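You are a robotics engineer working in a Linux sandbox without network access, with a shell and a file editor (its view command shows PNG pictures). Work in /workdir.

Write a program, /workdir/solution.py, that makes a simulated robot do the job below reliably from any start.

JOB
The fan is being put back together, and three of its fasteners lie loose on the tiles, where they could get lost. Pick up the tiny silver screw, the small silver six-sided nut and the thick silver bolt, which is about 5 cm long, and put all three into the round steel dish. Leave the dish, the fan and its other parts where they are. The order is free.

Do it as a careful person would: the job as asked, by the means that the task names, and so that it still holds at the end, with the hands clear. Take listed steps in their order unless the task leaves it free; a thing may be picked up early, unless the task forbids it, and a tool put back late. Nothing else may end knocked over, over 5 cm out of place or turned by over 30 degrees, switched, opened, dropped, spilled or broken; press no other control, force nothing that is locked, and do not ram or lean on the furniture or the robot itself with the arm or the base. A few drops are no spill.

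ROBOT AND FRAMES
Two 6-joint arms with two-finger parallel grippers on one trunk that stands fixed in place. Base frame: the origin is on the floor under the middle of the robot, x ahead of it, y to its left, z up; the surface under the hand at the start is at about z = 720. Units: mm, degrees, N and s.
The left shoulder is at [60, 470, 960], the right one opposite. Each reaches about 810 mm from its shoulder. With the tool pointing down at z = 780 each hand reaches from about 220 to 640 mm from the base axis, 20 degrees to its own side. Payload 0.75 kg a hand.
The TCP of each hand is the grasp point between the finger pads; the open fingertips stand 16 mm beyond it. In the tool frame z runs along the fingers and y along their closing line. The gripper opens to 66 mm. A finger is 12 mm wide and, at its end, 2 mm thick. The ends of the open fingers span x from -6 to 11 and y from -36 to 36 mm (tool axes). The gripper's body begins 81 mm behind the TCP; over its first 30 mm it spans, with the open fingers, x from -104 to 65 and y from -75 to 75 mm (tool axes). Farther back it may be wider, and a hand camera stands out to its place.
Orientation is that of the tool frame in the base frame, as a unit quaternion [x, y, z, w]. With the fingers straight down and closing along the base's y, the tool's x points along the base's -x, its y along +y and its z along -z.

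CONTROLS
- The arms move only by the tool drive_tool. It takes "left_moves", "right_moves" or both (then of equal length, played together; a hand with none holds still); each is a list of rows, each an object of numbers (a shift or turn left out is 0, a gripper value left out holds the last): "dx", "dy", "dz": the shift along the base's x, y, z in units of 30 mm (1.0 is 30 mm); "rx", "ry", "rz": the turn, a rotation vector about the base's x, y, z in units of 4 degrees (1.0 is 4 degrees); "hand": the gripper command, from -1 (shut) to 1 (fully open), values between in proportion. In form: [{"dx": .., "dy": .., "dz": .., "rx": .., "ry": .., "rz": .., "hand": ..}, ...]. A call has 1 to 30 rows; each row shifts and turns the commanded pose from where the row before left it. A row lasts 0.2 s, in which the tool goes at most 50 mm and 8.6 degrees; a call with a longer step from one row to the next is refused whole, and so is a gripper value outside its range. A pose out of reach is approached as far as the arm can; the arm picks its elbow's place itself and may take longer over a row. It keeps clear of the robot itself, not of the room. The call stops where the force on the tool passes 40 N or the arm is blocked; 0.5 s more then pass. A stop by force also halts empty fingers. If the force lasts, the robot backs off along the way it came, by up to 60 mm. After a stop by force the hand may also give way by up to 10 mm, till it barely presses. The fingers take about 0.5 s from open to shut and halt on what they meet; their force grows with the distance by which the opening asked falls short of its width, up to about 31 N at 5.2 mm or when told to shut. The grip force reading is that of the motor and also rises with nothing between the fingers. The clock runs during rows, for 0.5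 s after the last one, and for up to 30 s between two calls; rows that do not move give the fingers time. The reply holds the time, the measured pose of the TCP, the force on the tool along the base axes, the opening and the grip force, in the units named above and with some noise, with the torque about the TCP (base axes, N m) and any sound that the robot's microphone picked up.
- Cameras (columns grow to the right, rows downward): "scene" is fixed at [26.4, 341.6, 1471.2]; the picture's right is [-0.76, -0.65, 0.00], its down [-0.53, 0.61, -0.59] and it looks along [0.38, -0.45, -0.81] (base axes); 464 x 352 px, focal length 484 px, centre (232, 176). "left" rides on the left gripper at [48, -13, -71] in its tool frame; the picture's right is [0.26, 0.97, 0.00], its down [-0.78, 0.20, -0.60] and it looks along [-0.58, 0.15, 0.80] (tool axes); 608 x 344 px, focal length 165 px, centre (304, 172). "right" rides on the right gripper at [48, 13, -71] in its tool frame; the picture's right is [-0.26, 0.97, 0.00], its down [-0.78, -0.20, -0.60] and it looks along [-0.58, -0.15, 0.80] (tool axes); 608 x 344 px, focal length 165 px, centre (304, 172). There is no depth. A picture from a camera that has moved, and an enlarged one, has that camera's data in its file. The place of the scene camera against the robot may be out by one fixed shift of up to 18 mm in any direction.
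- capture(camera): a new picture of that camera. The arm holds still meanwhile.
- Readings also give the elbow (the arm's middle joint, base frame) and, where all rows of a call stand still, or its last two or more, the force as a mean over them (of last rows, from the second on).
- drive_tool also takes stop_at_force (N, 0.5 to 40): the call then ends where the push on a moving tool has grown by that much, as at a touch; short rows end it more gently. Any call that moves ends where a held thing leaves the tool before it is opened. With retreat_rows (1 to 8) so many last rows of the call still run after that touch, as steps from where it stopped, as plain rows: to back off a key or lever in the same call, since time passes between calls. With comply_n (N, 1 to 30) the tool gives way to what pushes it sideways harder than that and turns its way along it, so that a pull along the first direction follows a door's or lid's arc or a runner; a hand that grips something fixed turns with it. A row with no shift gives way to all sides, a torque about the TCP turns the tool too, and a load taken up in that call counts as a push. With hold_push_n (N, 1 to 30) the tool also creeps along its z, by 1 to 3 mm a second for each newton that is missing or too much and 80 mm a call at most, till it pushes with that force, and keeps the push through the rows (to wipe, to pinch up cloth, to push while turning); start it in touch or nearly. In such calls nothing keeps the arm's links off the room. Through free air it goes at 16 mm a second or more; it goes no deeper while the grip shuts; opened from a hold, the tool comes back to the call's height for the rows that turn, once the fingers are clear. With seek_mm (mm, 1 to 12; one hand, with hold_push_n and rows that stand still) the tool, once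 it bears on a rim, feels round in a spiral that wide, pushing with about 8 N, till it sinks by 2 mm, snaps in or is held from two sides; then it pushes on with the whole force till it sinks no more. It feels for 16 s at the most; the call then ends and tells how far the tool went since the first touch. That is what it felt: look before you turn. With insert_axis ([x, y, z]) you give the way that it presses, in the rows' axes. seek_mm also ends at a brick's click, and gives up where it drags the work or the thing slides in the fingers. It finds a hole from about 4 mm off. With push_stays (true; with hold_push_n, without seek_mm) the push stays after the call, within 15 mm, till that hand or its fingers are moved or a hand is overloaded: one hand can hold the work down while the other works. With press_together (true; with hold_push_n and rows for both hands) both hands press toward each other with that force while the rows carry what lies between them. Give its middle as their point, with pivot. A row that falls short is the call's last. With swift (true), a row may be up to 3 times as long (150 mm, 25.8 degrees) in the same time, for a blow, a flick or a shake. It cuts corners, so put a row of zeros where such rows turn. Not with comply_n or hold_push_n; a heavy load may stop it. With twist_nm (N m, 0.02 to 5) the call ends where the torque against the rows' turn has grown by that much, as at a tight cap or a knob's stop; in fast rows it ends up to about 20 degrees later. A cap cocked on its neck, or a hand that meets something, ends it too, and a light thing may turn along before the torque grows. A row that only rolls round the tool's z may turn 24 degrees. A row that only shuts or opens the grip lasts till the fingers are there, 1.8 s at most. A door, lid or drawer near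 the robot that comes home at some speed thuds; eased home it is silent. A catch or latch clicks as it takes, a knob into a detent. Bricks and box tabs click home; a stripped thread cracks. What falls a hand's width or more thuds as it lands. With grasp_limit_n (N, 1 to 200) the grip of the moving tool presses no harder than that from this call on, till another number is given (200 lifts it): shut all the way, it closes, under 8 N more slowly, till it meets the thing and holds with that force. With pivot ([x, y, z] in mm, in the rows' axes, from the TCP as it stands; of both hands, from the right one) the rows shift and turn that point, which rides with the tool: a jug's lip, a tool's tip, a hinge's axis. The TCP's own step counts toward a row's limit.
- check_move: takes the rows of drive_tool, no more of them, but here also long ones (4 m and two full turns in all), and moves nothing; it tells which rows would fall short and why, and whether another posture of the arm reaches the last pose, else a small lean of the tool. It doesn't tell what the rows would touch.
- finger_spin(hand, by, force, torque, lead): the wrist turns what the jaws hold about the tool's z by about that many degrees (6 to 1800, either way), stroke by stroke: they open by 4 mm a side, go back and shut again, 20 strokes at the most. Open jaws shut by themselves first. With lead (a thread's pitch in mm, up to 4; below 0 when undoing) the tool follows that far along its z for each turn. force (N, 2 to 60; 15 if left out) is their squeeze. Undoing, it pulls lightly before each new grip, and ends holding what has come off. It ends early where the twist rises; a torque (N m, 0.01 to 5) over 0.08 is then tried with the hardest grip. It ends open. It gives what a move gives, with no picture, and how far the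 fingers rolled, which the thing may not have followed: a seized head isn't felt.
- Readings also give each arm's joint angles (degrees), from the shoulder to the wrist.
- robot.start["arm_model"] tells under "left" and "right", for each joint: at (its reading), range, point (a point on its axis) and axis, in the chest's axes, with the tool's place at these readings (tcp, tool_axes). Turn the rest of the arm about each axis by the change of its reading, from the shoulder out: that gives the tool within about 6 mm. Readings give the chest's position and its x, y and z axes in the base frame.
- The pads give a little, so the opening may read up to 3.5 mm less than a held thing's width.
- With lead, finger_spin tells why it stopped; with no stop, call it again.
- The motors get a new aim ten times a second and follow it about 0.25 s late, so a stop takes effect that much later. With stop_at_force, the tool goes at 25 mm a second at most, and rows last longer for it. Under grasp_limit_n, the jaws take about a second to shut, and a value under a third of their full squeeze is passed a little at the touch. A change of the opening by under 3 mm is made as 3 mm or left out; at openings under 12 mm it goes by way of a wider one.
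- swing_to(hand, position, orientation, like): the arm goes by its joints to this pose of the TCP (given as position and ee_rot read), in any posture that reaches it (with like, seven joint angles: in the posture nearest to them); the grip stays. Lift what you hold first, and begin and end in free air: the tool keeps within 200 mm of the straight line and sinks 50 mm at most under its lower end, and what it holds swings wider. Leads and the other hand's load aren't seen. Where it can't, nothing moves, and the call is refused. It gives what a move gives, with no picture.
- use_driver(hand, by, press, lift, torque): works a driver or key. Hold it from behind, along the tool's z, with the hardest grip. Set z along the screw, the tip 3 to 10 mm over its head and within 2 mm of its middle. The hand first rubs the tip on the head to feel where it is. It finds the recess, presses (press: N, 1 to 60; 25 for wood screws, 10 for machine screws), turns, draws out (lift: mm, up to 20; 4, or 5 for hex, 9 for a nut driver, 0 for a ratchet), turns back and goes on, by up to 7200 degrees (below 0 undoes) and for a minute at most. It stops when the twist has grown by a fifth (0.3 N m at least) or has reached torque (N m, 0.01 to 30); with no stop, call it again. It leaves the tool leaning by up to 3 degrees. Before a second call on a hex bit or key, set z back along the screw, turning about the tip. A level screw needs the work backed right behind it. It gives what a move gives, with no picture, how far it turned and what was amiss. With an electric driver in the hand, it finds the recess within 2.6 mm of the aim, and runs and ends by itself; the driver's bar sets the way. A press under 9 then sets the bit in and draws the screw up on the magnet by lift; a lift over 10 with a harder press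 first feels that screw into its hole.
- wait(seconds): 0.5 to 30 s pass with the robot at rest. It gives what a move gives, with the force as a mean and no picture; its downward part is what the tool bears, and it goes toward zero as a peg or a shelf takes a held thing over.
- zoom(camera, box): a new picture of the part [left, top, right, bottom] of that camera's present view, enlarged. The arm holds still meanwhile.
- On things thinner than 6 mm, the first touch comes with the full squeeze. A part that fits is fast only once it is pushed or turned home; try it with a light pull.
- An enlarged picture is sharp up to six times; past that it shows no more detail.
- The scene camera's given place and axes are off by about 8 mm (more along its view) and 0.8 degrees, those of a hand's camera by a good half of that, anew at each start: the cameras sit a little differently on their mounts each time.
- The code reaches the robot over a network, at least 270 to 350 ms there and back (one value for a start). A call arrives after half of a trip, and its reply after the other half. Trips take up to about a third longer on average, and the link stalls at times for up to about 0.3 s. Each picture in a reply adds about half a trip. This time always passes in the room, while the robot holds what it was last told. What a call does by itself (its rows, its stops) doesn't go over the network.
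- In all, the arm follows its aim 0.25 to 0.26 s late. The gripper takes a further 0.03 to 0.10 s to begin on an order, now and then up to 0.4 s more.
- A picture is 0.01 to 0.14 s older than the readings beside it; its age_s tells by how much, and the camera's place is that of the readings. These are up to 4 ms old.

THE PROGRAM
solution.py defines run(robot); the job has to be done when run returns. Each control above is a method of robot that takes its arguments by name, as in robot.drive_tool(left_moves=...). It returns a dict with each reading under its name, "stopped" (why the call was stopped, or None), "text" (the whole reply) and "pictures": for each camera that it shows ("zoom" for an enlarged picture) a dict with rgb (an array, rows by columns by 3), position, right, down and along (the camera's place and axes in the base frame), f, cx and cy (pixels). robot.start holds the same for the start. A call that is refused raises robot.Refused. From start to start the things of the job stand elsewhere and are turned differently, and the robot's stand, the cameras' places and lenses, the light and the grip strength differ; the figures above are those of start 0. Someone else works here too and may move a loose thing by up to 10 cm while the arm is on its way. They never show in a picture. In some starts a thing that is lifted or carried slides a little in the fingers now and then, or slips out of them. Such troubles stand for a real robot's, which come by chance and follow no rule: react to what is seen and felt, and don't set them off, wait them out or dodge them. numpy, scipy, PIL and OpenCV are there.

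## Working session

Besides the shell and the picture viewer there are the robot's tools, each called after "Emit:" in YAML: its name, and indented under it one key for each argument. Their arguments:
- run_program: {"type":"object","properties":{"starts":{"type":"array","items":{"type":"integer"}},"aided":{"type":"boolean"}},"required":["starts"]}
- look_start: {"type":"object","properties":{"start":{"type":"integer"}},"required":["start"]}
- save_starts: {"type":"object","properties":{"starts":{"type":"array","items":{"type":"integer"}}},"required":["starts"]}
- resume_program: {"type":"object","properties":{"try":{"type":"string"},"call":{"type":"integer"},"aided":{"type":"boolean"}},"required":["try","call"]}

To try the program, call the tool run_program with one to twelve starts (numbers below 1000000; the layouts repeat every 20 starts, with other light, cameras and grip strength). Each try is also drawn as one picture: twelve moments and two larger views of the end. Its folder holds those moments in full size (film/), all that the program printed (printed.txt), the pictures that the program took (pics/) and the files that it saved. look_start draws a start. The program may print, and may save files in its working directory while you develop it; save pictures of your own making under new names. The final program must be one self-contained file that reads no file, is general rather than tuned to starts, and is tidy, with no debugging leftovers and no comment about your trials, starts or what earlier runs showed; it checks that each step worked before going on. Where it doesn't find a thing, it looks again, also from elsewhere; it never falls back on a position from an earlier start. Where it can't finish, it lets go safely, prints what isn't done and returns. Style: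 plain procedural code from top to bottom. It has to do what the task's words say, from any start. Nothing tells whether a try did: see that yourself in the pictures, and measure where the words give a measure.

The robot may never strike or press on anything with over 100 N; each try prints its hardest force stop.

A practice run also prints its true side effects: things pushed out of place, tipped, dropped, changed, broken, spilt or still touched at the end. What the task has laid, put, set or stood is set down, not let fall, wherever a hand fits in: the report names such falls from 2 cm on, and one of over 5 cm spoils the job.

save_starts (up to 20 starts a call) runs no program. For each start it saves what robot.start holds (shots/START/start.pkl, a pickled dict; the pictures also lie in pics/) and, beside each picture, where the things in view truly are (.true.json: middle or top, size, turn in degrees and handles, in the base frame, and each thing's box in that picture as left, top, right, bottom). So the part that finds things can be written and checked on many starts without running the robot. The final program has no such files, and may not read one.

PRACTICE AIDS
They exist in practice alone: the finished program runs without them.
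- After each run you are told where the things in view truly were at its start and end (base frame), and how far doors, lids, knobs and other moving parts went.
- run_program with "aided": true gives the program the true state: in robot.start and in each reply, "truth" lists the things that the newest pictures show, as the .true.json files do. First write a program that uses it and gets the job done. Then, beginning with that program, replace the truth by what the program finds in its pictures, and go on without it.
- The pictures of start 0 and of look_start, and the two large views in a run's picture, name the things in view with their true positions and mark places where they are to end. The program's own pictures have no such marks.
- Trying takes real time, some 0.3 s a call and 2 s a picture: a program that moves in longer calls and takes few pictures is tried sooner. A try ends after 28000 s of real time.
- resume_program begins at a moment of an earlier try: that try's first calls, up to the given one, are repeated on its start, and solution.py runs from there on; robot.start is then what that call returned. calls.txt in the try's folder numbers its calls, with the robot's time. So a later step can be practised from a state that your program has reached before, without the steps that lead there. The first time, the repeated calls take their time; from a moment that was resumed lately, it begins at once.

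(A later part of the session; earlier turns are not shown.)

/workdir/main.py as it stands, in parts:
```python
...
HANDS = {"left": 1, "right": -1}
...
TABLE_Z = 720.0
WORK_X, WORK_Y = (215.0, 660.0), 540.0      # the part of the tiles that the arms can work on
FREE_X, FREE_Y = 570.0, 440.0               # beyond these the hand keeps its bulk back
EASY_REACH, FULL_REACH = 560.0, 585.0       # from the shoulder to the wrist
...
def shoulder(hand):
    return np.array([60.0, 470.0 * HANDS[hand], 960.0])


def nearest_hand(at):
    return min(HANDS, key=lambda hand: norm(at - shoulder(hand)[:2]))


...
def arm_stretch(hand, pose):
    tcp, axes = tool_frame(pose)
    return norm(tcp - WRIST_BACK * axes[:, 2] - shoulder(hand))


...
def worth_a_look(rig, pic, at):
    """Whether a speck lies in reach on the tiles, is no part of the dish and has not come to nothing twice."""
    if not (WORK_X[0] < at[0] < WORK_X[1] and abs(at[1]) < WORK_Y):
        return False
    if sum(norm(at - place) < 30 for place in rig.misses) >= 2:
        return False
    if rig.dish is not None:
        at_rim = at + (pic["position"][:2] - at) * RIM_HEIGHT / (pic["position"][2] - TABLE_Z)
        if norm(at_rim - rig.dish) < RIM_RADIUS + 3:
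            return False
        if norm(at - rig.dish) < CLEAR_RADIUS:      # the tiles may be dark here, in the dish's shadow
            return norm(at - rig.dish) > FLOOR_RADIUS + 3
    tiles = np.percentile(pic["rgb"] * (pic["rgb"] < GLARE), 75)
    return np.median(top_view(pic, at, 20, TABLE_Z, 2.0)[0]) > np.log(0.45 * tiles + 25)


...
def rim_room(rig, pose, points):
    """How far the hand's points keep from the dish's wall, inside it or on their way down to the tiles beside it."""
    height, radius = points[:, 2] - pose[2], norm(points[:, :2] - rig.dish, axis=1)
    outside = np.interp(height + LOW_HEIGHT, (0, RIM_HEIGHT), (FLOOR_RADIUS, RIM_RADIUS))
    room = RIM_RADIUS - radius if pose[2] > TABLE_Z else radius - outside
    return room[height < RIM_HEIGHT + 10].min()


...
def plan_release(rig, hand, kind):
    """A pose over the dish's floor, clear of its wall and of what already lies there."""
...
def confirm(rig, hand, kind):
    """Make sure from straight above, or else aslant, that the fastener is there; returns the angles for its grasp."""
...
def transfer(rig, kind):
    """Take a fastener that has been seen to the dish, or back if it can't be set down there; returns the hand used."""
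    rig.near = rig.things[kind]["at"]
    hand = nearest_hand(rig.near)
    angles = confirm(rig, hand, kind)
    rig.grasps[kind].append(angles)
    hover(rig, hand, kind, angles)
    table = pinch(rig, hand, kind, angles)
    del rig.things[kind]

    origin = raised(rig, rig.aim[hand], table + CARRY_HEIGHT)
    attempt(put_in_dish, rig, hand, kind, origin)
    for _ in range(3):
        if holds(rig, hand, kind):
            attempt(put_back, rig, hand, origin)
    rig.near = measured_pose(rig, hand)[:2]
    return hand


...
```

View /workdir/v/a.png

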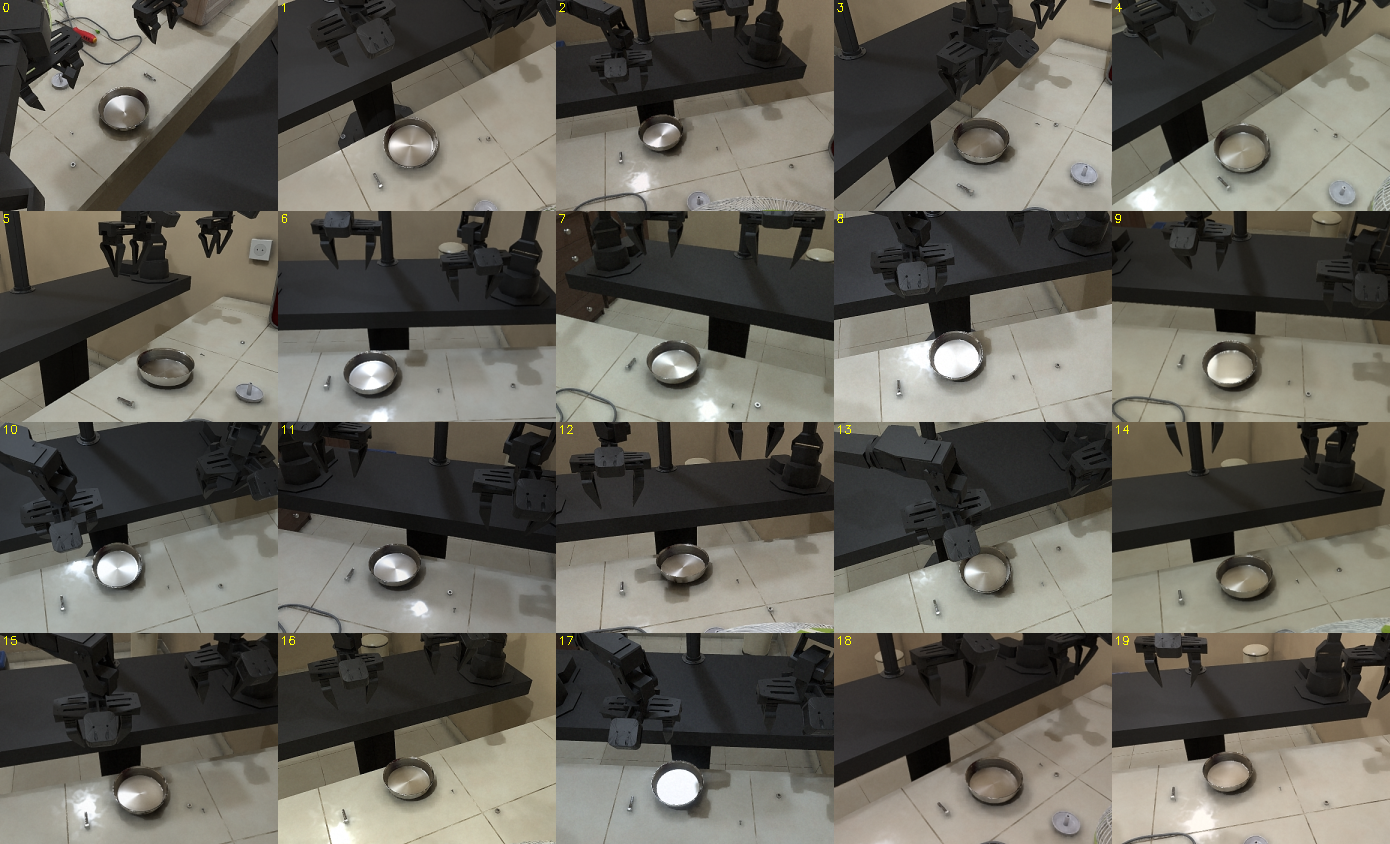

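```bash
cd /workdir/v; cat > reach.py <<'E'
import sys; sys.path.insert(0,'/workdir'); import main as m, numpy as np
from types import SimpleNamespace
np.set_printoptions(precision=0,suppress=True,linewidth=200)
m.FULL_REACH=9999
for hand,kind,ys in (('right','bolt',(50,80,110,140,170)),('left','nut',(-50,-80,-110,-140,-170))):
  for x in (280,340,400,460,520):
    out=[]
    for y in ys:
        rig=SimpleNamespace(dish=np.array([x,y],float),placed={'screw':dict(at=np.array([0,25.]),angle=0)})
        p=m.plan_release(rig,hand,kind); out.append('%d(y%d l%d)'%(m.arm_stretch(hand,p),p[3],p[4]))
    print(hand,x,out)
E
python3 reach.py; grep -h "STAGED\|reach" /workdir/runs/027_*/printed.txt | uniq -c
```

```text
right 280 ['541(y0 l0)', '562(y0 l5)', '561(y60 l10)', '572(y60 l15)', '600(y60 l15)']
right 340 ['560(y0 l5)', '557(y60 l10)', '566(y60 l15)', '593(y60 l15)', '621(y60 l15)']
right 400 ['561(y60 l10)', '568(y60 l15)', '594(y60 l15)', '620(y60 l15)', '646(y60 l15)']
right 460 ['579(y60 l15)', '602(y60 l15)', '627(y60 l15)', '651(y60 l15)', '676(y60 l15)']
right 520 ['618(y60 l15)', '640(y60 l15)', '663(y60 l15)', '686(y60 l15)', '710(y60 l15)']
left 280 ['555(y0 l0)', '561(y-30 l15)', '568(y-45 l15)', '578(y-60 l15)', '600(y-60 l15)']
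left 340 ['558(y-30 l15)', '566(y-45 l15)', '581(y-30 l15)', '598(y-60 l15)', '621(y-60 l15)']
left 400 ['572(y-45 l15)', '579(y-30 l15)', '598(y-60 l15)', '620(y-60 l15)', '646(y-60 l15)']
left 460 ['584(y-30 l15)', '604(y-60 l15)', '629(y-60 l15)', '651(y-60 l15)', '676(y-60 l15)']
left 520 ['620(y-30 l15)', '641(y-60 l15)', '663(y-45 l15)', '686(y-45 l15)', '710(y-60 l15)']
      1 STAGED nut dist 90 bearing 75 dish [353. 138. 741.]
     15 the dish is out of the right hand's reach
      1 STAGED nut dist 102 bearing 65 dish [408.  93. 741.]
      1 STAGED nut dist 79 bearing 86 dish [430. 181. 741.]
     14 the dish is out of the right hand's reach
      1 the right arm did not get there: out of reach
      1 the dish is out of the right hand's reach
      1 STAGED nut dist 99 bearing 89 dish [352.  42. 741.]
      1     raise RuntimeError(f"the {hand} arm did not get there: {rig.now['stopped'] or 'out of reach'}")
      1 RuntimeError: the left arm did not get there: out of reach
      1 STAGED nut dist 87 bearing 73 dish [289. 182. 741.]
     16 the dish is out of the right hand's reach
      1 STAGED nut dist 93 bearing 35 dish [306.  73. 741.]
      1 STAGED nut dist 84 bearing 65 dish [422.  87. 741.]
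      6 the dish is out of the right hand's reach
```

```bash
cd /workdir; cp main.py v/main_027.py; python3 - <<'E'
s=open('main.py').read()
def rep(a,b):
    global s
    assert s.count(a)==1,a
    s=s.replace(a,b)
rep('''WORK_X, WORK_Y = (215.0, 660.0), 540.0      # the part of the tiles that the arms can work on
''','''WORK_X, WORK_Y = (215, 660), (-340, 540)    # the part of the tiles that is in reach and clear of the furniture
''')
rep("if not (WORK_X[0] < at[0] < WORK_X[1] and abs(at[1]) < WORK_Y):","if not (WORK_X[0] < at[0] < WORK_X[1] and WORK_Y[0] < at[1] < WORK_Y[1]):")
rep("    height, radius = points[:, 2] - pose[2], norm(points[:, :2] - rig.dish, axis=1)","    height, radius = points[:, 2] - TABLE_Z, norm(points[:, :2] - rig.dish, axis=1)")
rep('''def nearest_hand(at):
    return min(HANDS, key=lambda hand: norm(at - shoulder(hand)[:2]))
''','''def nearest_hand(*places):
    return min(HANDS, key=lambda hand: max(norm(at - shoulder(hand)[:2]) for at in places))
''')
rep('''    hand = nearest_hand(rig.near)
    angles = confirm(rig, hand, kind)
''','''    hand = nearest_hand(rig.near, (rig.near + 3 * rig.dish) / 4)
    angles = confirm(rig, hand, kind)
    plan_release(rig, hand, kind)                       # raises if the dish is out of reach
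''')
open('main.py','w').write(s)
E
cd v; python3 reach.py
```

```text
right 280 ['541(y0 l0)', '558(y15 l5)', '555(y30 l15)', '561(y45 l20)', '567(y60 l25)']
right 340 ['560(y0 l5)', '563(y30 l10)', '553(y45 l20)', '559(y60 l25)', '587(y60 l25)']
right 400 ['562(y45 l10)', '553(y45 l20)', '560(y60 l25)', '586(y60 l25)', '612(y60 l25)']
right 460 ['561(y45 l20)', '568(y60 l25)', '592(y60 l25)', '617(y60 l25)', '642(y60 l25)']
right 520 ['584(y60 l25)', '605(y45 l25)', '629(y60 l25)', '652(y60 l25)', '676(y60 l25)']
left 280 ['559(y-15 l5)', '557(y-30 l10)', '557(y-60 l20)', '566(y-45 l25)', '587(y-60 l25)']
left 340 ['557(y-15 l10)', '564(y-30 l15)', '560(y-45 l25)', '575(y-60 l25)', '592(y-60 l25)']
left 400 ['562(y-30 l15)', '563(y-45 l25)', '573(y-60 l25)', '590(y-60 l25)', '612(y-60 l25)']
left 460 ['567(y-60 l25)', '579(y-60 l25)', '595(y-60 l25)', '620(y-60 l25)', '642(y-60 l25)']
left 520 ['583(y-45 l25)', '607(y-45 l25)', '630(y-45 l25)', '654(y-60 l25)', '676(y-60 l25)']
```

```bash
cd /workdir; python3 - <<'E'
s=open('main.py').read()
def rep(a,b):
    global s
    assert s.count(a)==1,a
    s=s.replace(a,b)
rep('''def nearest_hand(*places):
    return min(HANDS, key=lambda hand: max(norm(at - shoulder(hand)[:2]) for at in places))
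''','''def nearest_hand(at):
    return min(HANDS, key=lambda hand: norm(at - shoulder(hand)[:2]))
''')
rep('''    hand = nearest_hand(rig.near, (rig.near + 3 * rig.dish) / 4)
''','''    hand = nearest_hand(rig.near)
''')
rep('''    plan_release(rig, hand, kind)                       # raises if the dish is out of reach
''','''    plan_release(rig, hand, kind)       # nothing is picked up if the dish is out of reach
''')
open('main.py','w').write(s)
E
diff v/main_027.py main.py; ls v/*.flag 2>/dev/null; cat solution.py
```

```text
26c26
< WORK_X, WORK_Y = (215.0, 660.0), 540.0      # the part of the tiles that the arms can work on
---
> WORK_X, WORK_Y = (215, 660), (-340, 540)    # the part of the tiles that is in reach and clear of the furniture
563c563
<     if not (WORK_X[0] < at[0] < WORK_X[1] and abs(at[1]) < WORK_Y):
---
>     if not (WORK_X[0] < at[0] < WORK_X[1] and WORK_Y[0] < at[1] < WORK_Y[1]):
632c632
<     height, radius = points[:, 2] - pose[2], norm(points[:, :2] - rig.dish, axis=1)
---
>     height, radius = points[:, 2] - TABLE_Z, norm(points[:, :2] - rig.dish, axis=1)
829a830
>     plan_release(rig, hand, kind)       # nothing is picked up if the dish is out of reach
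import sys; sys.path.insert(0,'/workdir')
from dev import run
```

Emit:
run_program:
  starts: [360,361,365,367,368,369,370,372,375,376,379,387]
  aided: true

```text
start 360: the program ran to its end; ended at 363 s after 277 calls; force stops 0; side effects: none; picture: runs/028_start360/film.png
truly, at the start (base frame, mm): steel parts dish middle [381.0, 12.0, 741.0], turned -136.0 degrees; pivot nut middle [376.0, 225.0, 723.0], turned -20.0 degrees; pivot bolt middle [413.0, -150.0, 725.0], turned -90.0 degrees
truly, at the end (base frame, mm): plate screw middle [358.0, 7.0, 737.0], turned -87.0 degrees; steel parts dish middle [381.0, 12.0, 741.0], turned -136.0 degrees; pivot nut middle [398.0, 32.0, 737.0], turned -2.0 degrees; pivot bolt middle [391.0, -18.0, 739.0], turned -75.0 degrees
truly, parts that move: fan rotor turns from 0 (shut) to 360 (open) degrees: 0 at the start, 0 to 0 on the way, 0 at the end
The nut is in the dish.
The screw is in the dish.
The bolt is in the dish.

start 361: the program ran to its end; ended at 315 s after 221 calls; force stops 0; side effects: none; picture: runs/028_start361/film.png
truly, at the start (base frame, mm): steel parts dish middle [372.0, -25.0, 741.0], turned 85.0 degrees; pivot nut middle [464.0, 184.0, 723.0], turned 173.0 degrees; pivot bolt middle [413.0, -150.0, 725.0], turned -90.0 degrees
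truly, at the end (base frame, mm): plate screw middle [354.0, -33.0, 737.0], turned -106.0 degrees; steel parts dish middle [372.0, -25.0, 741.0], turned 85.0 degrees; pivot nut middle [356.0, 9.0, 737.0], turned 179.0 degrees; pivot bolt middle [388.0, -33.0, 740.0], turned -87.0 degrees
truly, parts that move: fan rotor turns from 0 (shut) to 360 (open) degrees: 0 at the start, 0 to 0 on the way, 0 at the end
the nut went out of sight
the nut is not where it was seen
The nut is in the dish.
The screw is in the dish.
The bolt is in the dish.

start 365: the program ran to its end; ended at 328 s after 249 calls; force stops 0; side effects: none; picture: runs/028_start365/film.png
truly, at the start (base frame, mm): steel parts dish middle [422.0, 1.0, 741.0], turned 82.0 degrees; pivot nut middle [523.0, 314.0, 723.0], turned -27.0 degrees; pivot bolt middle [413.0, -150.0, 725.0], turned -90.0 degrees; speed knob middle [626.0, 50.0, 737.0], turned -50.0 degrees
truly, at the end (base frame, mm): plate screw middle [402.0, 8.0, 737.0], turned -87.0 degrees; steel parts dish middle [422.0, 1.0, 741.0], turned 82.0 degrees; pivot nut middle [417.0, 31.0, 737.0], turned 57.0 degrees; pivot bolt middle [412.0, -7.0, 740.0], turned 118.0 degrees
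truly, parts that move: fan rotor turns from 0 (shut) to 360 (open) degrees: 0 at the start, 0 to 0 on the way, 0 at the end
The nut is in the dish.
The screw is in the dish.
The bolt is in the dish.

start 367: the program ran to its end; ended at 294 s after 220 calls; force stops 0; side effects: none; picture: runs/028_start367/film.png
truly, at the start (base frame, mm): steel parts dish middle [386.0, -75.0, 741.0], turned 16.0 degrees; pivot nut middle [434.0, 168.0, 723.0], turned 100.0 degrees; pivot bolt middle [413.0, -200.0, 725.0], turned -90.0 degrees; speed knob middle [626.0, 0.0, 737.0], turned -50.0 degrees
truly, at the end (base frame, mm): plate screw middle [365.0, -87.0, 737.0], turned -125.0 degrees; steel parts dish middle [386.0, -75.0, 741.0], turned 16.0 degrees; pivot nut middle [369.0, -44.0, 737.0], turned 74.0 degrees; pivot bolt middle [415.0, -85.0, 740.0], turned -86.0 degrees
truly, parts that move: fan rotor turns from 0 (shut) to 360 (open) degrees: 0 at the start, 0 to 0 on the way, 0 at the end
The nut is in the dish.
The screw is in the dish.
The bolt is in the dish.

start 368: the program ran to its end; ended at 332 s after 240 calls; force stops 0; side effects: none; picture: runs/028_start368/film.png
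truly, at the start (base frame, mm): steel parts dish middle [366.0, -33.0, 741.0], turned -101.0 degrees; pivot nut middle [449.0, 240.0, 723.0], turned 27.0 degrees; pivot bolt middle [413.0, -200.0, 725.0], turned -90.0 degrees; speed knob middle [626.0, 0.0, 737.0], turned -50.0 degrees
truly, at the end (base frame, mm): plate screw middle [345.0, -47.0, 737.0], turned -145.0 degrees; steel parts dish middle [366.0, -33.0, 741.0], turned -101.0 degrees; pivot nut middle [356.0, -6.0, 737.0], turned 59.0 degrees; pivot bolt middle [381.0, -53.0, 739.0], turned -91.0 degrees
truly, parts that move: fan rotor turns from 0 (shut) to 360 (open) degrees: 0 at the start, 0 to 0 on the way, 0 at the end
the nut went out of sight
the nut is not where it was seen
The nut is in the dish.
The screw is in the dish.
The bolt is in the dish.

start 369: the program ran to its end; ended at 291 s after 226 calls; force stops 0; side effects: none; picture: runs/028_start369/film.png
truly, at the start (base frame, mm): steel parts dish middle [377.0, 45.0, 741.0], turned 123.0 degrees; pivot nut middle [435.0, 260.0, 723.0], turned 129.0 degrees; pivot bolt middle [363.0, -100.0, 725.0], turned -90.0 degrees; speed knob middle [576.0, 100.0, 737.0], turned -50.0 degrees; cross-head screwdriver middle [725.0, -94.0, 733.0], turned 93.0 degrees; front guard middle [793.0, 179.0, 930.0], turned 18.0 degrees; mains cord middle [700.0, -130.0, 731.0]
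truly, at the end (base frame, mm): plate screw middle [368.0, 25.0, 737.0], turned -84.0 degrees; steel parts dish middle [377.0, 45.0, 741.0], turned 123.0 degrees; pivot nut middle [396.0, 60.0, 737.0], turned 116.0 degrees; pivot bolt middle [398.0, 19.0, 740.0], turned -63.0 degrees; speed knob middle [576.0, 100.0, 737.0], turned -50.0 degrees
truly, parts that move: fan rotor turns from 0 (shut) to 360 (open) degrees: 0 at the start, 0 to 0 on the way, 0 at the end
The nut is in the dish.
The screw is in the dish.
The bolt is in the dish.

start 370: the program ran to its end; ended at 291 s after 214 calls; force stops 0; side effects: none; picture: runs/028_start370/film.png
truly, at the start (base frame, mm): steel parts dish middle [304.0, -21.0, 741.0], turned 171.0 degrees; pivot nut middle [444.0, 262.0, 723.0], turned -175.0 degrees; pivot bolt middle [363.0, -200.0, 725.0], turned -90.0 degrees; speed knob middle [576.0, 0.0, 737.0], turned -50.0 degrees; front guard middle [793.0, 79.0, 930.0], turned 18.0 degrees
truly, at the end (base frame, mm): plate screw middle [287.0, -28.0, 737.0], turned -96.0 degrees; steel parts dish middle [304.0, -21.0, 741.0], turned 171.0 degrees; pivot nut middle [315.0, 10.0, 737.0], turned -176.0 degrees; pivot bolt middle [323.0, -50.0, 739.0], turned -75.0 degrees
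truly, parts that move: fan rotor turns from 0 (shut) to 360 (open) degrees: 0 at the start, 0 to 0 on the way, 0 at the end
The nut is in the dish.
The screw is in the dish.
The bolt is in the dish.

start 372: the program ran to its end; ended at 307 s after 237 calls; force stops 0; side effects: none; picture: runs/028_start372/film.png
truly, at the start (base frame, mm): steel parts dish middle [324.0, -28.0, 741.0], turned 31.0 degrees; pivot nut middle [518.0, 153.0, 723.0], turned -79.0 degrees; pivot bolt middle [363.0, -200.0, 725.0], turned -90.0 degrees; speed knob middle [576.0, 0.0, 737.0], turned -50.0 degrees; cross-head screwdriver middle [725.0, -194.0, 733.0], turned 93.0 degrees
truly, at the end (base frame, mm): plate screw middle [296.0, -19.0, 737.0], turned -85.0 degrees; steel parts dish middle [324.0, -28.0, 741.0], turned 31.0 degrees; pivot nut middle [338.0, -10.0, 737.0], turned -63.0 degrees; pivot bolt middle [321.0, -56.0, 739.0], turned -88.0 degrees
truly, parts that move: fan rotor turns from 0 (shut) to 360 (open) degrees: 0 at the start, 0 to 0 on the way, 0 at the end; swivel neck turns from -40 (shut) to 40 (open) degrees: -24.6 at the start, -24.6 to -24.6 on the way, -24.6 at the end
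The nut is in the dish.
The screw is in the dish.
The bolt is in the dish.

start 375: the program ran to its end; ended at 320 s after 234 calls; force stops 0; side effects: none; picture: runs/028_start375/film.png
truly, at the start (base frame, mm): steel parts dish middle [320.0, 4.0, 741.0], turned -112.0 degrees; pivot nut middle [382.0, 127.0, 723.0], turned -25.0 degrees; pivot bolt middle [363.0, -150.0, 725.0], turned -90.0 degrees; speed knob middle [576.0, 50.0, 737.0], turned -50.0 degrees
truly, at the end (base frame, mm): plate screw middle [297.0, -8.0, 737.0], turned -78.0 degrees; steel parts dish middle [320.0, 4.0, 741.0], turned -112.0 degrees; pivot nut middle [335.0, 21.0, 737.0], turned 2.0 degrees; pivot bolt middle [327.0, -26.0, 739.0], turned -78.0 degrees
truly, parts that move: fan rotor turns from 0 (shut) to 360 (open) degrees: 0 at the start, 0 to 0 on the way, 0 at the end
the dish has come in the way
the nut went out of sight
the nut is not where it was seen
The nut is in the dish.
The screw is in the dish.
The bolt is in the dish.

start 376: the program ran to its end; ended at 322 s after 233 calls; force stops 0; side effects: none; picture: runs/028_start376/film.png
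truly, at the start (base frame, mm): steel parts dish middle [374.0, 3.0, 741.0], turned 96.0 degrees; pivot nut middle [563.0, 190.0, 723.0], turned -141.0 degrees; pivot bolt middle [413.0, -200.0, 725.0], turned -90.0 degrees; speed knob middle [626.0, 0.0, 737.0], turned -50.0 degrees; cross-head screwdriver middle [775.0, -194.0, 733.0], turned 93.0 degrees; mains cord middle [750.0, -230.0, 731.0]
truly, at the end (base frame, mm): plate screw middle [351.0, 0.0, 737.0], turned -92.0 degrees; steel parts dish middle [374.0, 3.0, 741.0], turned 96.0 degrees; pivot nut middle [391.0, 28.0, 737.0], turned -60.0 degrees; pivot bolt middle [384.0, -26.0, 740.0], turned -91.0 degrees
truly, parts that move: fan rotor turns from 0 (shut) to 360 (open) degrees: 0 at the start, 0 to 0 on the way, 0 at the end
The nut is in the dish.
The screw is in the dish.
The bolt is in the dish.

start 379: the program ran to its end; ended at 378 s after 300 calls; force stops 0; side effects: none; picture: runs/028_start379/film.png
truly, at the start (base frame, mm): steel parts dish middle [330.0, 65.0, 741.0], turned 17.0 degrees; pivot nut middle [480.0, 322.0, 723.0], turned 168.0 degrees; pivot bolt middle [363.0, -100.0, 725.0], turned -90.0 degrees; front guard middle [793.0, 179.0, 930.0], turned 18.0 degrees; speed knob middle [576.0, 100.0, 737.0], turned -50.0 degrees; fan rotor middle [815.0, 178.0, 899.0], turned to 0.0 degrees (shut 0.0, open 360.0)
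truly, at the end (base frame, mm): plate screw middle [307.0, 73.0, 737.0], turned -79.0 degrees; steel parts dish middle [330.0, 65.0, 741.0], turned 17.0 degrees; pivot nut middle [357.0, 72.0, 737.0], turned 178.0 degrees; pivot bolt middle [322.0, 35.0, 739.0], turned -57.0 degrees; speed knob middle [576.0, 100.0, 737.0], turned -50.0 degrees
truly, parts that move: fan rotor turns from 0 (shut) to 360 (open) degrees: 0 at the start, 0 to 0 on the way, 0 at the end
The nut is in the dish.
The screw is in the dish.
The bolt is in the dish.

start 387: the program ran to its end; ended at 320 s after 234 calls; force stops 0; side effects: none; picture: runs/028_start387/film.png
truly, at the start (base frame, mm): steel parts dish middle [386.0, -75.0, 741.0], turned 16.0 degrees; pivot nut middle [434.0, 168.0, 723.0], turned 100.0 degrees; pivot bolt middle [413.0, -200.0, 725.0], turned -90.0 degrees; speed knob middle [626.0, 0.0, 737.0], turned -50.0 degrees
truly, at the end (base frame, mm): plate screw middle [417.0, -60.0, 737.0], turned 42.0 degrees; steel parts dish middle [386.0, -75.0, 741.0], turned 16.0 degrees; pivot nut middle [372.0, -46.0, 737.0], turned 74.0 degrees; pivot bolt middle [368.0, -81.0, 740.0], turned -52.0 degrees
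truly, parts that move: fan rotor turns from 0 (shut) to 360 (open) degrees: 0 at the start, 0 to 0 on the way, 0 at the end
The nut is in the dish.
The screw is in the dish.
The bolt is in the dish.
```

```bash
cd /workdir; grep -v "z aim\|set_gap\|find_specks\|-> {}" runs/028_start375/trace.txt | grep -B22 -A40 "PRINT the dish has come" | cut -c1-190; cd v; cat sd.py; python3 sd.py '028_*' | tail -50
```

```text
  5   6.5   spot_dish (left, [300. 110.], 200) -> True  
  7   6.5   find_fasteners (pic, [372.2 100.2], 720.00, None, False) -> {nut:0.70@[371.8 100.5]/5, screw:0.90@[391.1 132.2]/172}  
 14   6.5 search  -> True  [6.5s]
 14   6.5 > confirm (left, nut)
 14   6.5   plan_grasp (left, nut) -> [-24.8   0.    0. ]  
 15  20.3   travel (left, [371.8 100.5 830.  -24.8   0.    0. ]) -> None  
 17  21.8   find_fasteners (pic, [371.8 100.5], 720.00, None, False) -> {nut:0.74@[377.5 111.5]/4, screw:0.85@[398.1 142.7]/180}  
 18  21.8   match_dish (pic, [301.5 -27.9], 120) -> (0.49, [308.2 -15.1])  
 18  21.8   spot_dish (left, [301.5 -27.9], 120) -> True  
 18  21.8   plan_grasp (left, nut) -> [-25.9   0.    0. ]  
 18  21.8 confirm  -> [-25.9   0.    0. ]  [1.2s]
 18  21.8 plan_release (left, nut) -> [334.2 -15.1 734.    0.    0.    0. ]  
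 18  21.8 > hover (left, nut, [-25.9   0.    0. ])
 19  26.8   approach (left, [377.5 111.5 815.  -25.9   0.    0. ]) -> None err [-0.9  1.8 -0.7 -0.   0.3 -0.6] 
 20  26.8   match_dish (pic, [308.2 -15.1], 120) -> (0.42, [310.5 -14.4])  
 20  26.8   spot_dish (left, [308.2 -15.1], 120) -> True  
 21  26.8   find_fasteners (pic, [377.5 111.5], 720.00, nut, False) -> {nut:0.88@[378.6 113. ]/6, screw:0.94@[399.3 145.2]/180}  
 21  26.8   miss (left, nut) -> [1.9 0.7]  
 22  31.5   approach (left, [378.6 113.  780.  -25.9   0.    0. ]) -> None err [ 0.1  1.3 -1.3  0.1  0.1 -0.4] 
 23  31.5   match_dish (pic, [310.5 -14.4], 120) -> (0.31, [309.7  23.9])  
 23  31.5   spot_dish (left, [310.5 -14.4], 120) -> True  
 23  31.5   !! hover the dish has come in the way
 23  31.5 PRINT the dish has come in the way
 23  31.5 > search (nut)
 23  31.5 search  -> True  
 23  31.5 > confirm (left, nut)
 23  31.5   plan_grasp (left, nut) -> [36.4 -5.   0. ]  
 25  37.3   travel (left, [378.6 113.  830.   36.4  -5.    0. ]) -> None  
 26  37.3   find_fasteners (pic, [378.6 113. ], 720.00, None, False) -> {nut:0.54@[379.1 112.6]/5, screw:0.88@[399.4 143.7]/180}  
 27  37.3   match_dish (pic, [309.7  23.9], 120) -> (0.29, [310.5  14.1])  
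 27  37.3   spot_dish (left, [309.7  23.9], 120) -> True  
 27  37.3   plan_grasp (left, nut) -> [35.  0.  0.]  
 27  37.3 confirm  -> [35.  0.  0.]  [1.0s]
 27  37.3 plan_release (left, nut) -> [336.5  14.1 734.    0.    0.    0. ]  
 27  37.3 > hover (left, nut, [35.  0.  0.])
 28  42.0   approach (left, [379.1 112.6 815.   35.    0.    0. ]) -> None err [ 0.  -0.9  0.6  0.   0.5 -0.3] 
 29  42.0   match_dish (pic, [310.5  14.1], 120) -> (0.23, [309.7  14.9])  
 29  42.0   spot_dish (left, [310.5  14.1], 120) -> False  
 30  42.0   find_fasteners (pic, [379.1 112.6], 720.00, nut, False) -> {nut:0.64@[377.5 113.4]/4, screw:0.96@[399.2 144.4]/174}  
 30  42.0   miss (left, nut) -> [0.2 2.3]  
 31  46.7   approach (left, [377.5 113.4 780.   35.    0.    0. ]) -> None err [-1.4  1.  -0.4  0.   0.4 -0.1] 
 32  46.7   match_dish (pic, [310.5  14.1], 120) -> (0.22, [260.2 116.9])  
 32  46.7   spot_dish (left, [310.5  14.1], 120) -> False  
 33  46.7   find_fasteners (pic, [377.5 113.4], 720.00, nut, False) -> {screw:0.84@[400.1 146.9]/172}  
 33  46.7   !! hover the nut went out of sight
 33  46.7 PRINT the nut went out of sight
 33  46.7 > search (nut)
 33  46.7 search  -> True  
 33  46.7 > confirm (left, nut)
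 33  46.7   plan_grasp (left, nut) -> [-25.8 -10.    0. ]  
 35  53.8   travel (left, [377.5 113.4 830.  -25.8 -10.    0. ]) -> None  
 36  53.8   find_fasteners (pic, [377.5 113.4], 720.00, None, False) -> {screw:0.99@[398.8 141.6]/174}  
 37  56.5   travel (left, [355.  124.3 830.  -25.8   2.    0. ]) -> None  
 38  56.5   !! confirm the nut is not where it was seen
 38  56.5 PRINT the nut is not where it was seen
 38  56.5 > search (nut)
 39  59.9   travel (left, [400.3 110.  940.    0.   11.    0. ]) -> None  
 41  61.3   match_dish (pic, [430. 110.], 200) -> (0.28, [539.4  -9.9])  
 41  61.3   spot_dish (left, [430. 110.], 200) -> False  
 43  61.3   find_fasteners (pic, [422.8  64.8], 720.00, None, False) -> {nut:0.91@[422.3  64.8]/10}  
 44  61.3   find_fasteners (pic, [392.8 140.2], 720.00, None, False) -> {screw:0.97@[396.  139.8]/176}  
 45  61.3   find_fasteners (pic, [354.8 179.8], 720.00, None, False) -> {screw:0.72@[396.8 139.5]/176}  
 45  61.3 search  -> True  [2.5s]
import sys,glob,pickle,numpy as np
out=[]
for pat in sys.argv[1:]:
  for f in sorted(glob.glob('/workdir/runs/%s*/log.pkl'%pat)):
    L=[e for e in pickle.load(open(f,'rb')) if e['tag']=='move']
    i=0
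    while i<len(L):
        if 'set_down' in L[i]['stack']:
            j=i
            while j<len(L) and 'set_down' in L[j]['stack']: j+=1
            h=L[i]['hand']; Z=[e['rep'][h+'_position'][2] for e in L[i:j]]; F=[e['rep'][h+'_ft_force'][2] for e in L[i:j]]
            out.append((Z[-2]-min(Z),max(F),min(Z))); i=j
        else: i+=1
print(len(out)); print(np.percentile(out,[0,10,50,90,100],axis=0).round(1))
36
[[0.000e+00 8.900e+00 7.478e+02]
 [1.000e-01 9.900e+00 7.492e+02]
 [5.000e-01 1.140e+01 7.514e+02]
 [1.000e+00 1.380e+01 7.544e+02]
 [1.500e+00 1.560e+01 7.554e+02]]
```

```bash
cd /workdir; awk 'length>120{print FILENAME": "FNR}' main.py; python3 - <<'E'
import ast,re
s=open('/workdir/main.py').read(); t=ast.parse(s)
names=set()
for n in t.body:
    if isinstance(n,ast.FunctionDef): names.add(n.name)
    elif isinstance(n,ast.Assign):
        for x in ast.walk(n.targets[0]):
            if isinstance(x,ast.Name): names.add(x.id)
    elif isinstance(n,(ast.Import,ast.ImportFrom)):
        for a in n.names: names.add(a.asname or a.name)
print('unused',[n for n in names if len(re.findall(r'\b'+n+r'\b',s))<2])
for f in t.body:
    if isinstance(f,ast.FunctionDef):
        used={x.id for x in ast.walk(f) if isinstance(x,ast.Name) and isinstance(x.ctx,ast.Load)}
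        st={x.id for x in ast.walk(f) if isinstance(x,ast.Name) and isinstance(x.ctx,ast.Store)}|{a.arg for a in f.args.args}
        if st-used-{'_'}: print(f.name,st-used-{'_'})
E
grep -n "truth\|open(\|pickle\|start [0-9]" main.py; cp main.py v/main_028.py; cp main.py solution.py; wc -l solution.py
```

```text
unused []
878 solution.py
```

Emit:
run_program:
  starts: [400,401,402,403,404,405,406,407,408,409,410,411]

```text
start 400: the program ran to its end; ended at 297 s after 219 calls; force stops 0; side effects: none; picture: runs/029_start400/film.png
truly, at the start (base frame, mm): steel parts dish middle [381.0, 12.0, 741.0], turned -136.0 degrees; pivot nut middle [376.0, 225.0, 723.0], turned -20.0 degrees; pivot bolt middle [413.0, -150.0, 725.0], turned -90.0 degrees; speed knob middle [626.0, 50.0, 737.0], turned -50.0 degrees; front guard middle [843.0, 129.0, 930.0], turned 18.0 degrees
truly, at the end (base frame, mm): plate screw middle [372.0, -10.0, 737.0], turned -50.0 degrees; steel parts dish middle [381.0, 12.0, 741.0], turned -136.0 degrees; pivot nut middle [395.0, 32.0, 737.0], turned -3.0 degrees; pivot bolt middle [368.0, 19.0, 740.0], turned -60.0 degrees
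truly, parts that move: fan rotor turns from 0 (shut) to 360 (open) degrees: 0 at the start, 0 to 0 on the way, 0 at the end
The nut is in the dish.
The screw is in the dish.
The bolt is in the dish.

start 401: the program ran to its end; ended at 312 s after 223 calls; force stops 0; side effects: none; picture: runs/029_start401/film.png
truly, at the start (base frame, mm): steel parts dish middle [372.0, -25.0, 741.0], turned 85.0 degrees; pivot nut middle [464.0, 184.0, 723.0], turned 173.0 degrees; pivot bolt middle [413.0, -150.0, 725.0], turned -90.0 degrees; speed knob middle [626.0, 50.0, 737.0], turned -50.0 degrees
truly, at the end (base frame, mm): plate screw middle [349.0, -22.0, 737.0], turned -114.0 degrees; steel parts dish middle [372.0, -25.0, 741.0], turned 85.0 degrees; pivot nut middle [368.0, 11.0, 737.0], turned 121.0 degrees; pivot bolt middle [399.0, -43.0, 739.0], turned -86.0 degrees
truly, parts that move: fan rotor turns from 0 (shut) to 360 (open) degrees: 0 at the start, 0 to 0 on the way, 0 at the end
The nut is in the dish.
The screw is in the dish.
The bolt is in the dish.

start 402: the program ran to its end; ended at 295 s after 226 calls; force stops 0; side effects: none; picture: runs/029_start402/film.png
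truly, at the start (base frame, mm): plate screw middle [405.0, 160.0, 722.0], turned -90.0 degrees; steel parts dish middle [310.0, -10.0, 741.0], turned -108.0 degrees; pivot nut middle [529.0, 360.0, 723.0], turned 6.0 degrees; pivot bolt middle [363.0, -150.0, 725.0], turned -90.0 degrees; speed knob middle [576.0, 50.0, 737.0], turned -50.0 degrees; front guard middle [793.0, 129.0, 930.0], turned 18.0 degrees; fan rotor middle [815.0, 128.0, 899.0], turned to 0.0 degrees (shut 0.0, open 360.0)
truly, at the end (base frame, mm): plate screw middle [292.0, -21.0, 737.0], turned -88.0 degrees; steel parts dish middle [310.0, -10.0, 741.0], turned -108.0 degrees; pivot nut middle [330.0, 5.0, 737.0], turned -2.0 degrees; pivot bolt middle [294.0, 2.0, 740.0], turned -80.0 degrees
truly, parts that move: fan rotor turns from 0 (shut) to 360 (open) degrees: 0 at the start, 0 to 0 on the way, 0 at the end
The nut is in the dish.
The screw is in the dish.
The bolt is in the dish.

start 403: the program ran to its end; ended at 306 s after 236 calls; force stops 0; side effects: none; picture: runs/029_start403/film.png
truly, at the start (base frame, mm): steel parts dish middle [317.0, -15.0, 741.0], turned -10.0 degrees; pivot nut middle [451.0, 186.0, 723.0], turned 98.0 degrees; pivot bolt middle [363.0, -150.0, 725.0], turned -90.0 degrees; speed knob middle [576.0, 50.0, 737.0], turned -50.0 degrees; front guard middle [793.0, 129.0, 930.0], turned 18.0 degrees; cross-head screwdriver middle [725.0, -144.0, 733.0], turned 93.0 degrees
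truly, at the end (base frame, mm): plate screw middle [300.0, -26.0, 737.0], turned -86.0 degrees; steel parts dish middle [317.0, -15.0, 741.0], turned -10.0 degrees; pivot nut middle [327.0, 12.0, 737.0], turned 121.0 degrees; pivot bolt middle [334.0, -36.0, 739.0], turned -92.0 degrees
truly, parts that move: fan rotor turns from 0 (shut) to 360 (open) degrees: 0 at the start, 0 to 0 on the way, 0 at the end
The nut is in the dish.
The screw is in the dish.
The bolt is in the dish.

start 404: the program ran to its end; ended at 325 s after 238 calls; force stops 0; side effects: none; picture: runs/029_start404/film.png
truly, at the start (base frame, mm): steel parts dish middle [373.0, -6.0, 741.0], turned -180.0 degrees; pivot nut middle [505.0, 237.0, 723.0], turned -1.0 degrees; pivot bolt middle [413.0, -100.0, 725.0], turned -90.0 degrees; speed knob middle [626.0, 100.0, 737.0], turned -50.0 degrees
truly, at the end (base frame, mm): plate screw middle [351.0, -1.0, 737.0], turned -95.0 degrees; steel parts dish middle [373.0, -6.0, 741.0], turned -180.0 degrees; pivot nut middle [374.0, 30.0, 737.0], turned -2.0 degrees; pivot bolt middle [402.0, -28.0, 739.0], turned -90.0 degrees
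truly, parts that move: fan rotor turns from 0 (shut) to 360 (open) degrees: 0 at the start, 0 to 0 on the way, 0 at the end
The nut is in the dish.
The screw is in the dish.
The bolt is in the dish.

start 405: the program ran to its end; ended at 324 s after 237 calls; force stops 0; side effects: none; picture: runs/029_start405/film.png
truly, at the start (base frame, mm): steel parts dish middle [422.0, 1.0, 741.0], turned 82.0 degrees; pivot nut middle [523.0, 314.0, 723.0], turned -27.0 degrees; pivot bolt middle [413.0, -150.0, 725.0], turned -90.0 degrees; speed knob middle [626.0, 50.0, 737.0], turned -50.0 degrees
truly, at the end (base frame, mm): plate screw middle [397.0, 2.0, 737.0], turned -118.0 degrees; steel parts dish middle [422.0, 1.0, 741.0], turned 82.0 degrees; pivot nut middle [418.0, 28.0, 737.0], turned 58.0 degrees; pivot bolt middle [433.0, -30.0, 740.0], turned -73.0 degrees
truly, parts that move: fan rotor turns from 0 (shut) to 360 (open) degrees: 0 at the start, 0 to 0 on the way, 0 at the end
The nut is in the dish.
The screw is in the dish.
The bolt is in the dish.

start 406: the program ran to its end; ended at 455 s after 320 calls; force stops 0; side effects: none; picture: runs/029_start406/film.png
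truly, at the start (base frame, mm): plate screw middle [405.0, 160.0, 722.0], turned -90.0 degrees; steel parts dish middle [353.0, -27.0, 741.0], turned 158.0 degrees; pivot nut middle [395.0, 371.0, 723.0], turned -30.0 degrees; pivot bolt middle [363.0, -150.0, 725.0], turned -90.0 degrees; front guard middle [793.0, 129.0, 930.0], turned 18.0 degrees; speed knob middle [576.0, 50.0, 737.0], turned -50.0 degrees; fan rotor middle [815.0, 128.0, 899.0], turned to 0.0 degrees (shut 0.0, open 360.0); cross-head screwdriver middle [725.0, -144.0, 733.0], turned 93.0 degrees; swing cord toggle middle [661.0, -200.0, 725.0], turned -98.0 degrees
truly, at the end (base frame, mm): plate screw middle [372.0, -7.0, 737.0], turned -100.0 degrees; steel parts dish middle [353.0, -27.0, 741.0], turned 158.0 degrees; pivot nut middle [331.0, -1.0, 737.0], turned 2.0 degrees; pivot bolt middle [351.0, -54.0, 739.0], turned -89.0 degrees
truly, parts that move: fan rotor turns from 0 (shut) to 360 (open) degrees: 0 at the start, 0 to 0 on the way, 0 at the end
the nut went out of sight
the nut is not where it was seen
The nut is in the dish.
The screw is in the dish.
The bolt is in the dish.

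start 407: the program ran to its end; ended at 331 s after 246 calls; force stops 0; side effects: none; picture: runs/029_start407/film.png
truly, at the start (base frame, mm): steel parts dish middle [386.0, -75.0, 741.0], turned 16.0 degrees; pivot nut middle [434.0, 168.0, 723.0], turned 100.0 degrees; pivot bolt middle [413.0, -200.0, 725.0], turned -90.0 degrees; speed knob middle [626.0, 0.0, 737.0], turned -50.0 degrees
truly, at the end (base frame, mm): plate screw middle [400.0, -48.0, 737.0], turned -131.0 degrees; steel parts dish middle [386.0, -75.0, 741.0], turned 16.0 degrees; pivot nut middle [362.0, -56.0, 737.0], turned 89.0 degrees; pivot bolt middle [389.0, -113.0, 740.0], turned -88.0 degrees
truly, parts that move: fan rotor turns from 0 (shut) to 360 (open) degrees: 0 at the start, 0 to 0 on the way, 0 at the end
the nut went out of sight
the nut is not where it was seen
The nut is in the dish.
The screw is in the dish.
The bolt is in the dish.

start 408: the program ran to its end; ended at 278 s after 212 calls; force stops 0; side effects: none; picture: runs/029_start408/film.png
truly, at the start (base frame, mm): steel parts dish middle [366.0, -33.0, 741.0], turned -101.0 degrees; pivot nut middle [449.0, 240.0, 723.0], turned 27.0 degrees; pivot bolt middle [413.0, -200.0, 725.0], turned -90.0 degrees; speed knob middle [626.0, 0.0, 737.0], turned -50.0 degrees
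truly, at the end (base frame, mm): plate screw middle [349.0, -30.0, 737.0], turned -108.0 degrees; steel parts dish middle [366.0, -33.0, 741.0], turned -101.0 degrees; pivot nut middle [365.0, -1.0, 737.0], turned -1.0 degrees; pivot bolt middle [373.0, -59.0, 739.0], turned -91.0 degrees
truly, parts that move: fan rotor turns from 0 (shut) to 360 (open) degrees: 0 at the start, 0 to 0 on the way, 0 at the end
The nut is in the dish.
The screw is in the dish.
The bolt is in the dish.

start 409: the program ran to its end; ended at 292 s after 209 calls; force stops 0; side effects: none; picture: runs/029_start409/film.png
truly, at the start (base frame, mm): steel parts dish middle [377.0, 45.0, 741.0], turned 123.0 degrees; pivot nut middle [435.0, 260.0, 723.0], turned 129.0 degrees; pivot bolt middle [363.0, -100.0, 725.0], turned -90.0 degrees; speed knob middle [576.0, 100.0, 737.0], turned -50.0 degrees; front guard middle [793.0, 179.0, 930.0], turned 18.0 degrees; fan rotor middle [815.0, 178.0, 899.0], turned to 0.0 degrees (shut 0.0, open 360.0); cross-head screwdriver middle [725.0, -94.0, 733.0], turned 93.0 degrees
truly, at the end (base frame, mm): plate screw middle [357.0, 35.0, 737.0], turned -83.0 degrees; steel parts dish middle [377.0, 45.0, 741.0], turned 123.0 degrees; pivot nut middle [396.0, 61.0, 737.0], turned 116.0 degrees; pivot bolt middle [384.0, 9.0, 740.0], turned -79.0 degrees; speed knob middle [576.0, 100.0, 737.0], turned -50.0 degrees
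truly, parts that move: fan rotor turns from 0 (shut) to 360 (open) degrees: 0 at the start, 0 to 0 on the way, 0 at the end
The nut is in the dish.
The screw is in the dish.
The bolt is in the dish.

start 410: the program ran to its end; ended at 276 s after 197 calls; force stops 0; side effects: none; picture: runs/029_start410/film.png
truly, at the start (base frame, mm): steel parts dish middle [304.0, -21.0, 741.0], turned 171.0 degrees; pivot nut middle [444.0, 262.0, 723.0], turned -176.0 degrees; pivot bolt middle [363.0, -200.0, 725.0], turned -90.0 degrees; speed knob middle [576.0, 0.0, 737.0], turned -50.0 degrees; front guard middle [793.0, 79.0, 930.0], turned 18.0 degrees
truly, at the end (base frame, mm): plate screw middle [284.0, -23.0, 736.0], turned -83.0 degrees; steel parts dish middle [304.0, -21.0, 741.0], turned 171.0 degrees; pivot nut middle [326.0, 1.0, 737.0], turned -176.0 degrees; pivot bolt middle [314.0, -51.0, 740.0], turned -89.0 degrees
truly, parts that move: fan rotor turns from 0 (shut) to 360 (open) degrees: 0 at the start, 0 to 0 on the way, 0 at the end
The nut is in the dish.
The screw is in the dish.
The bolt is in the dish.

start 411: the program ran to its end; ended at 295 s after 227 calls; force stops 0; side effects: none; picture: runs/029_start411/film.png
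truly, at the start (base frame, mm): steel parts dish middle [315.0, -27.0, 741.0], turned 76.0 degrees; pivot nut middle [354.0, 141.0, 723.0], turned -3.0 degrees; pivot bolt middle [363.0, -150.0, 725.0], turned -90.0 degrees; speed knob middle [576.0, 50.0, 737.0], turned -50.0 degrees; cross-head screwdriver middle [725.0, -144.0, 733.0], turned 93.0 degrees; mains cord middle [700.0, -180.0, 731.0]
truly, at the end (base frame, mm): plate screw middle [294.0, -20.0, 737.0], turned -80.0 degrees; steel parts dish middle [315.0, -27.0, 741.0], turned 76.0 degrees; pivot nut middle [337.0, -5.0, 737.0], turned 3.0 degrees; pivot bolt middle [306.0, -56.0, 739.0], turned -87.0 degrees
truly, parts that move: fan rotor turns from 0 (shut) to 360 (open) degrees: 0 at the start, 0 to 0 on the way, 0 at the end
The nut is in the dish.
The screw is in the dish.
The bolt is in the dish.
```

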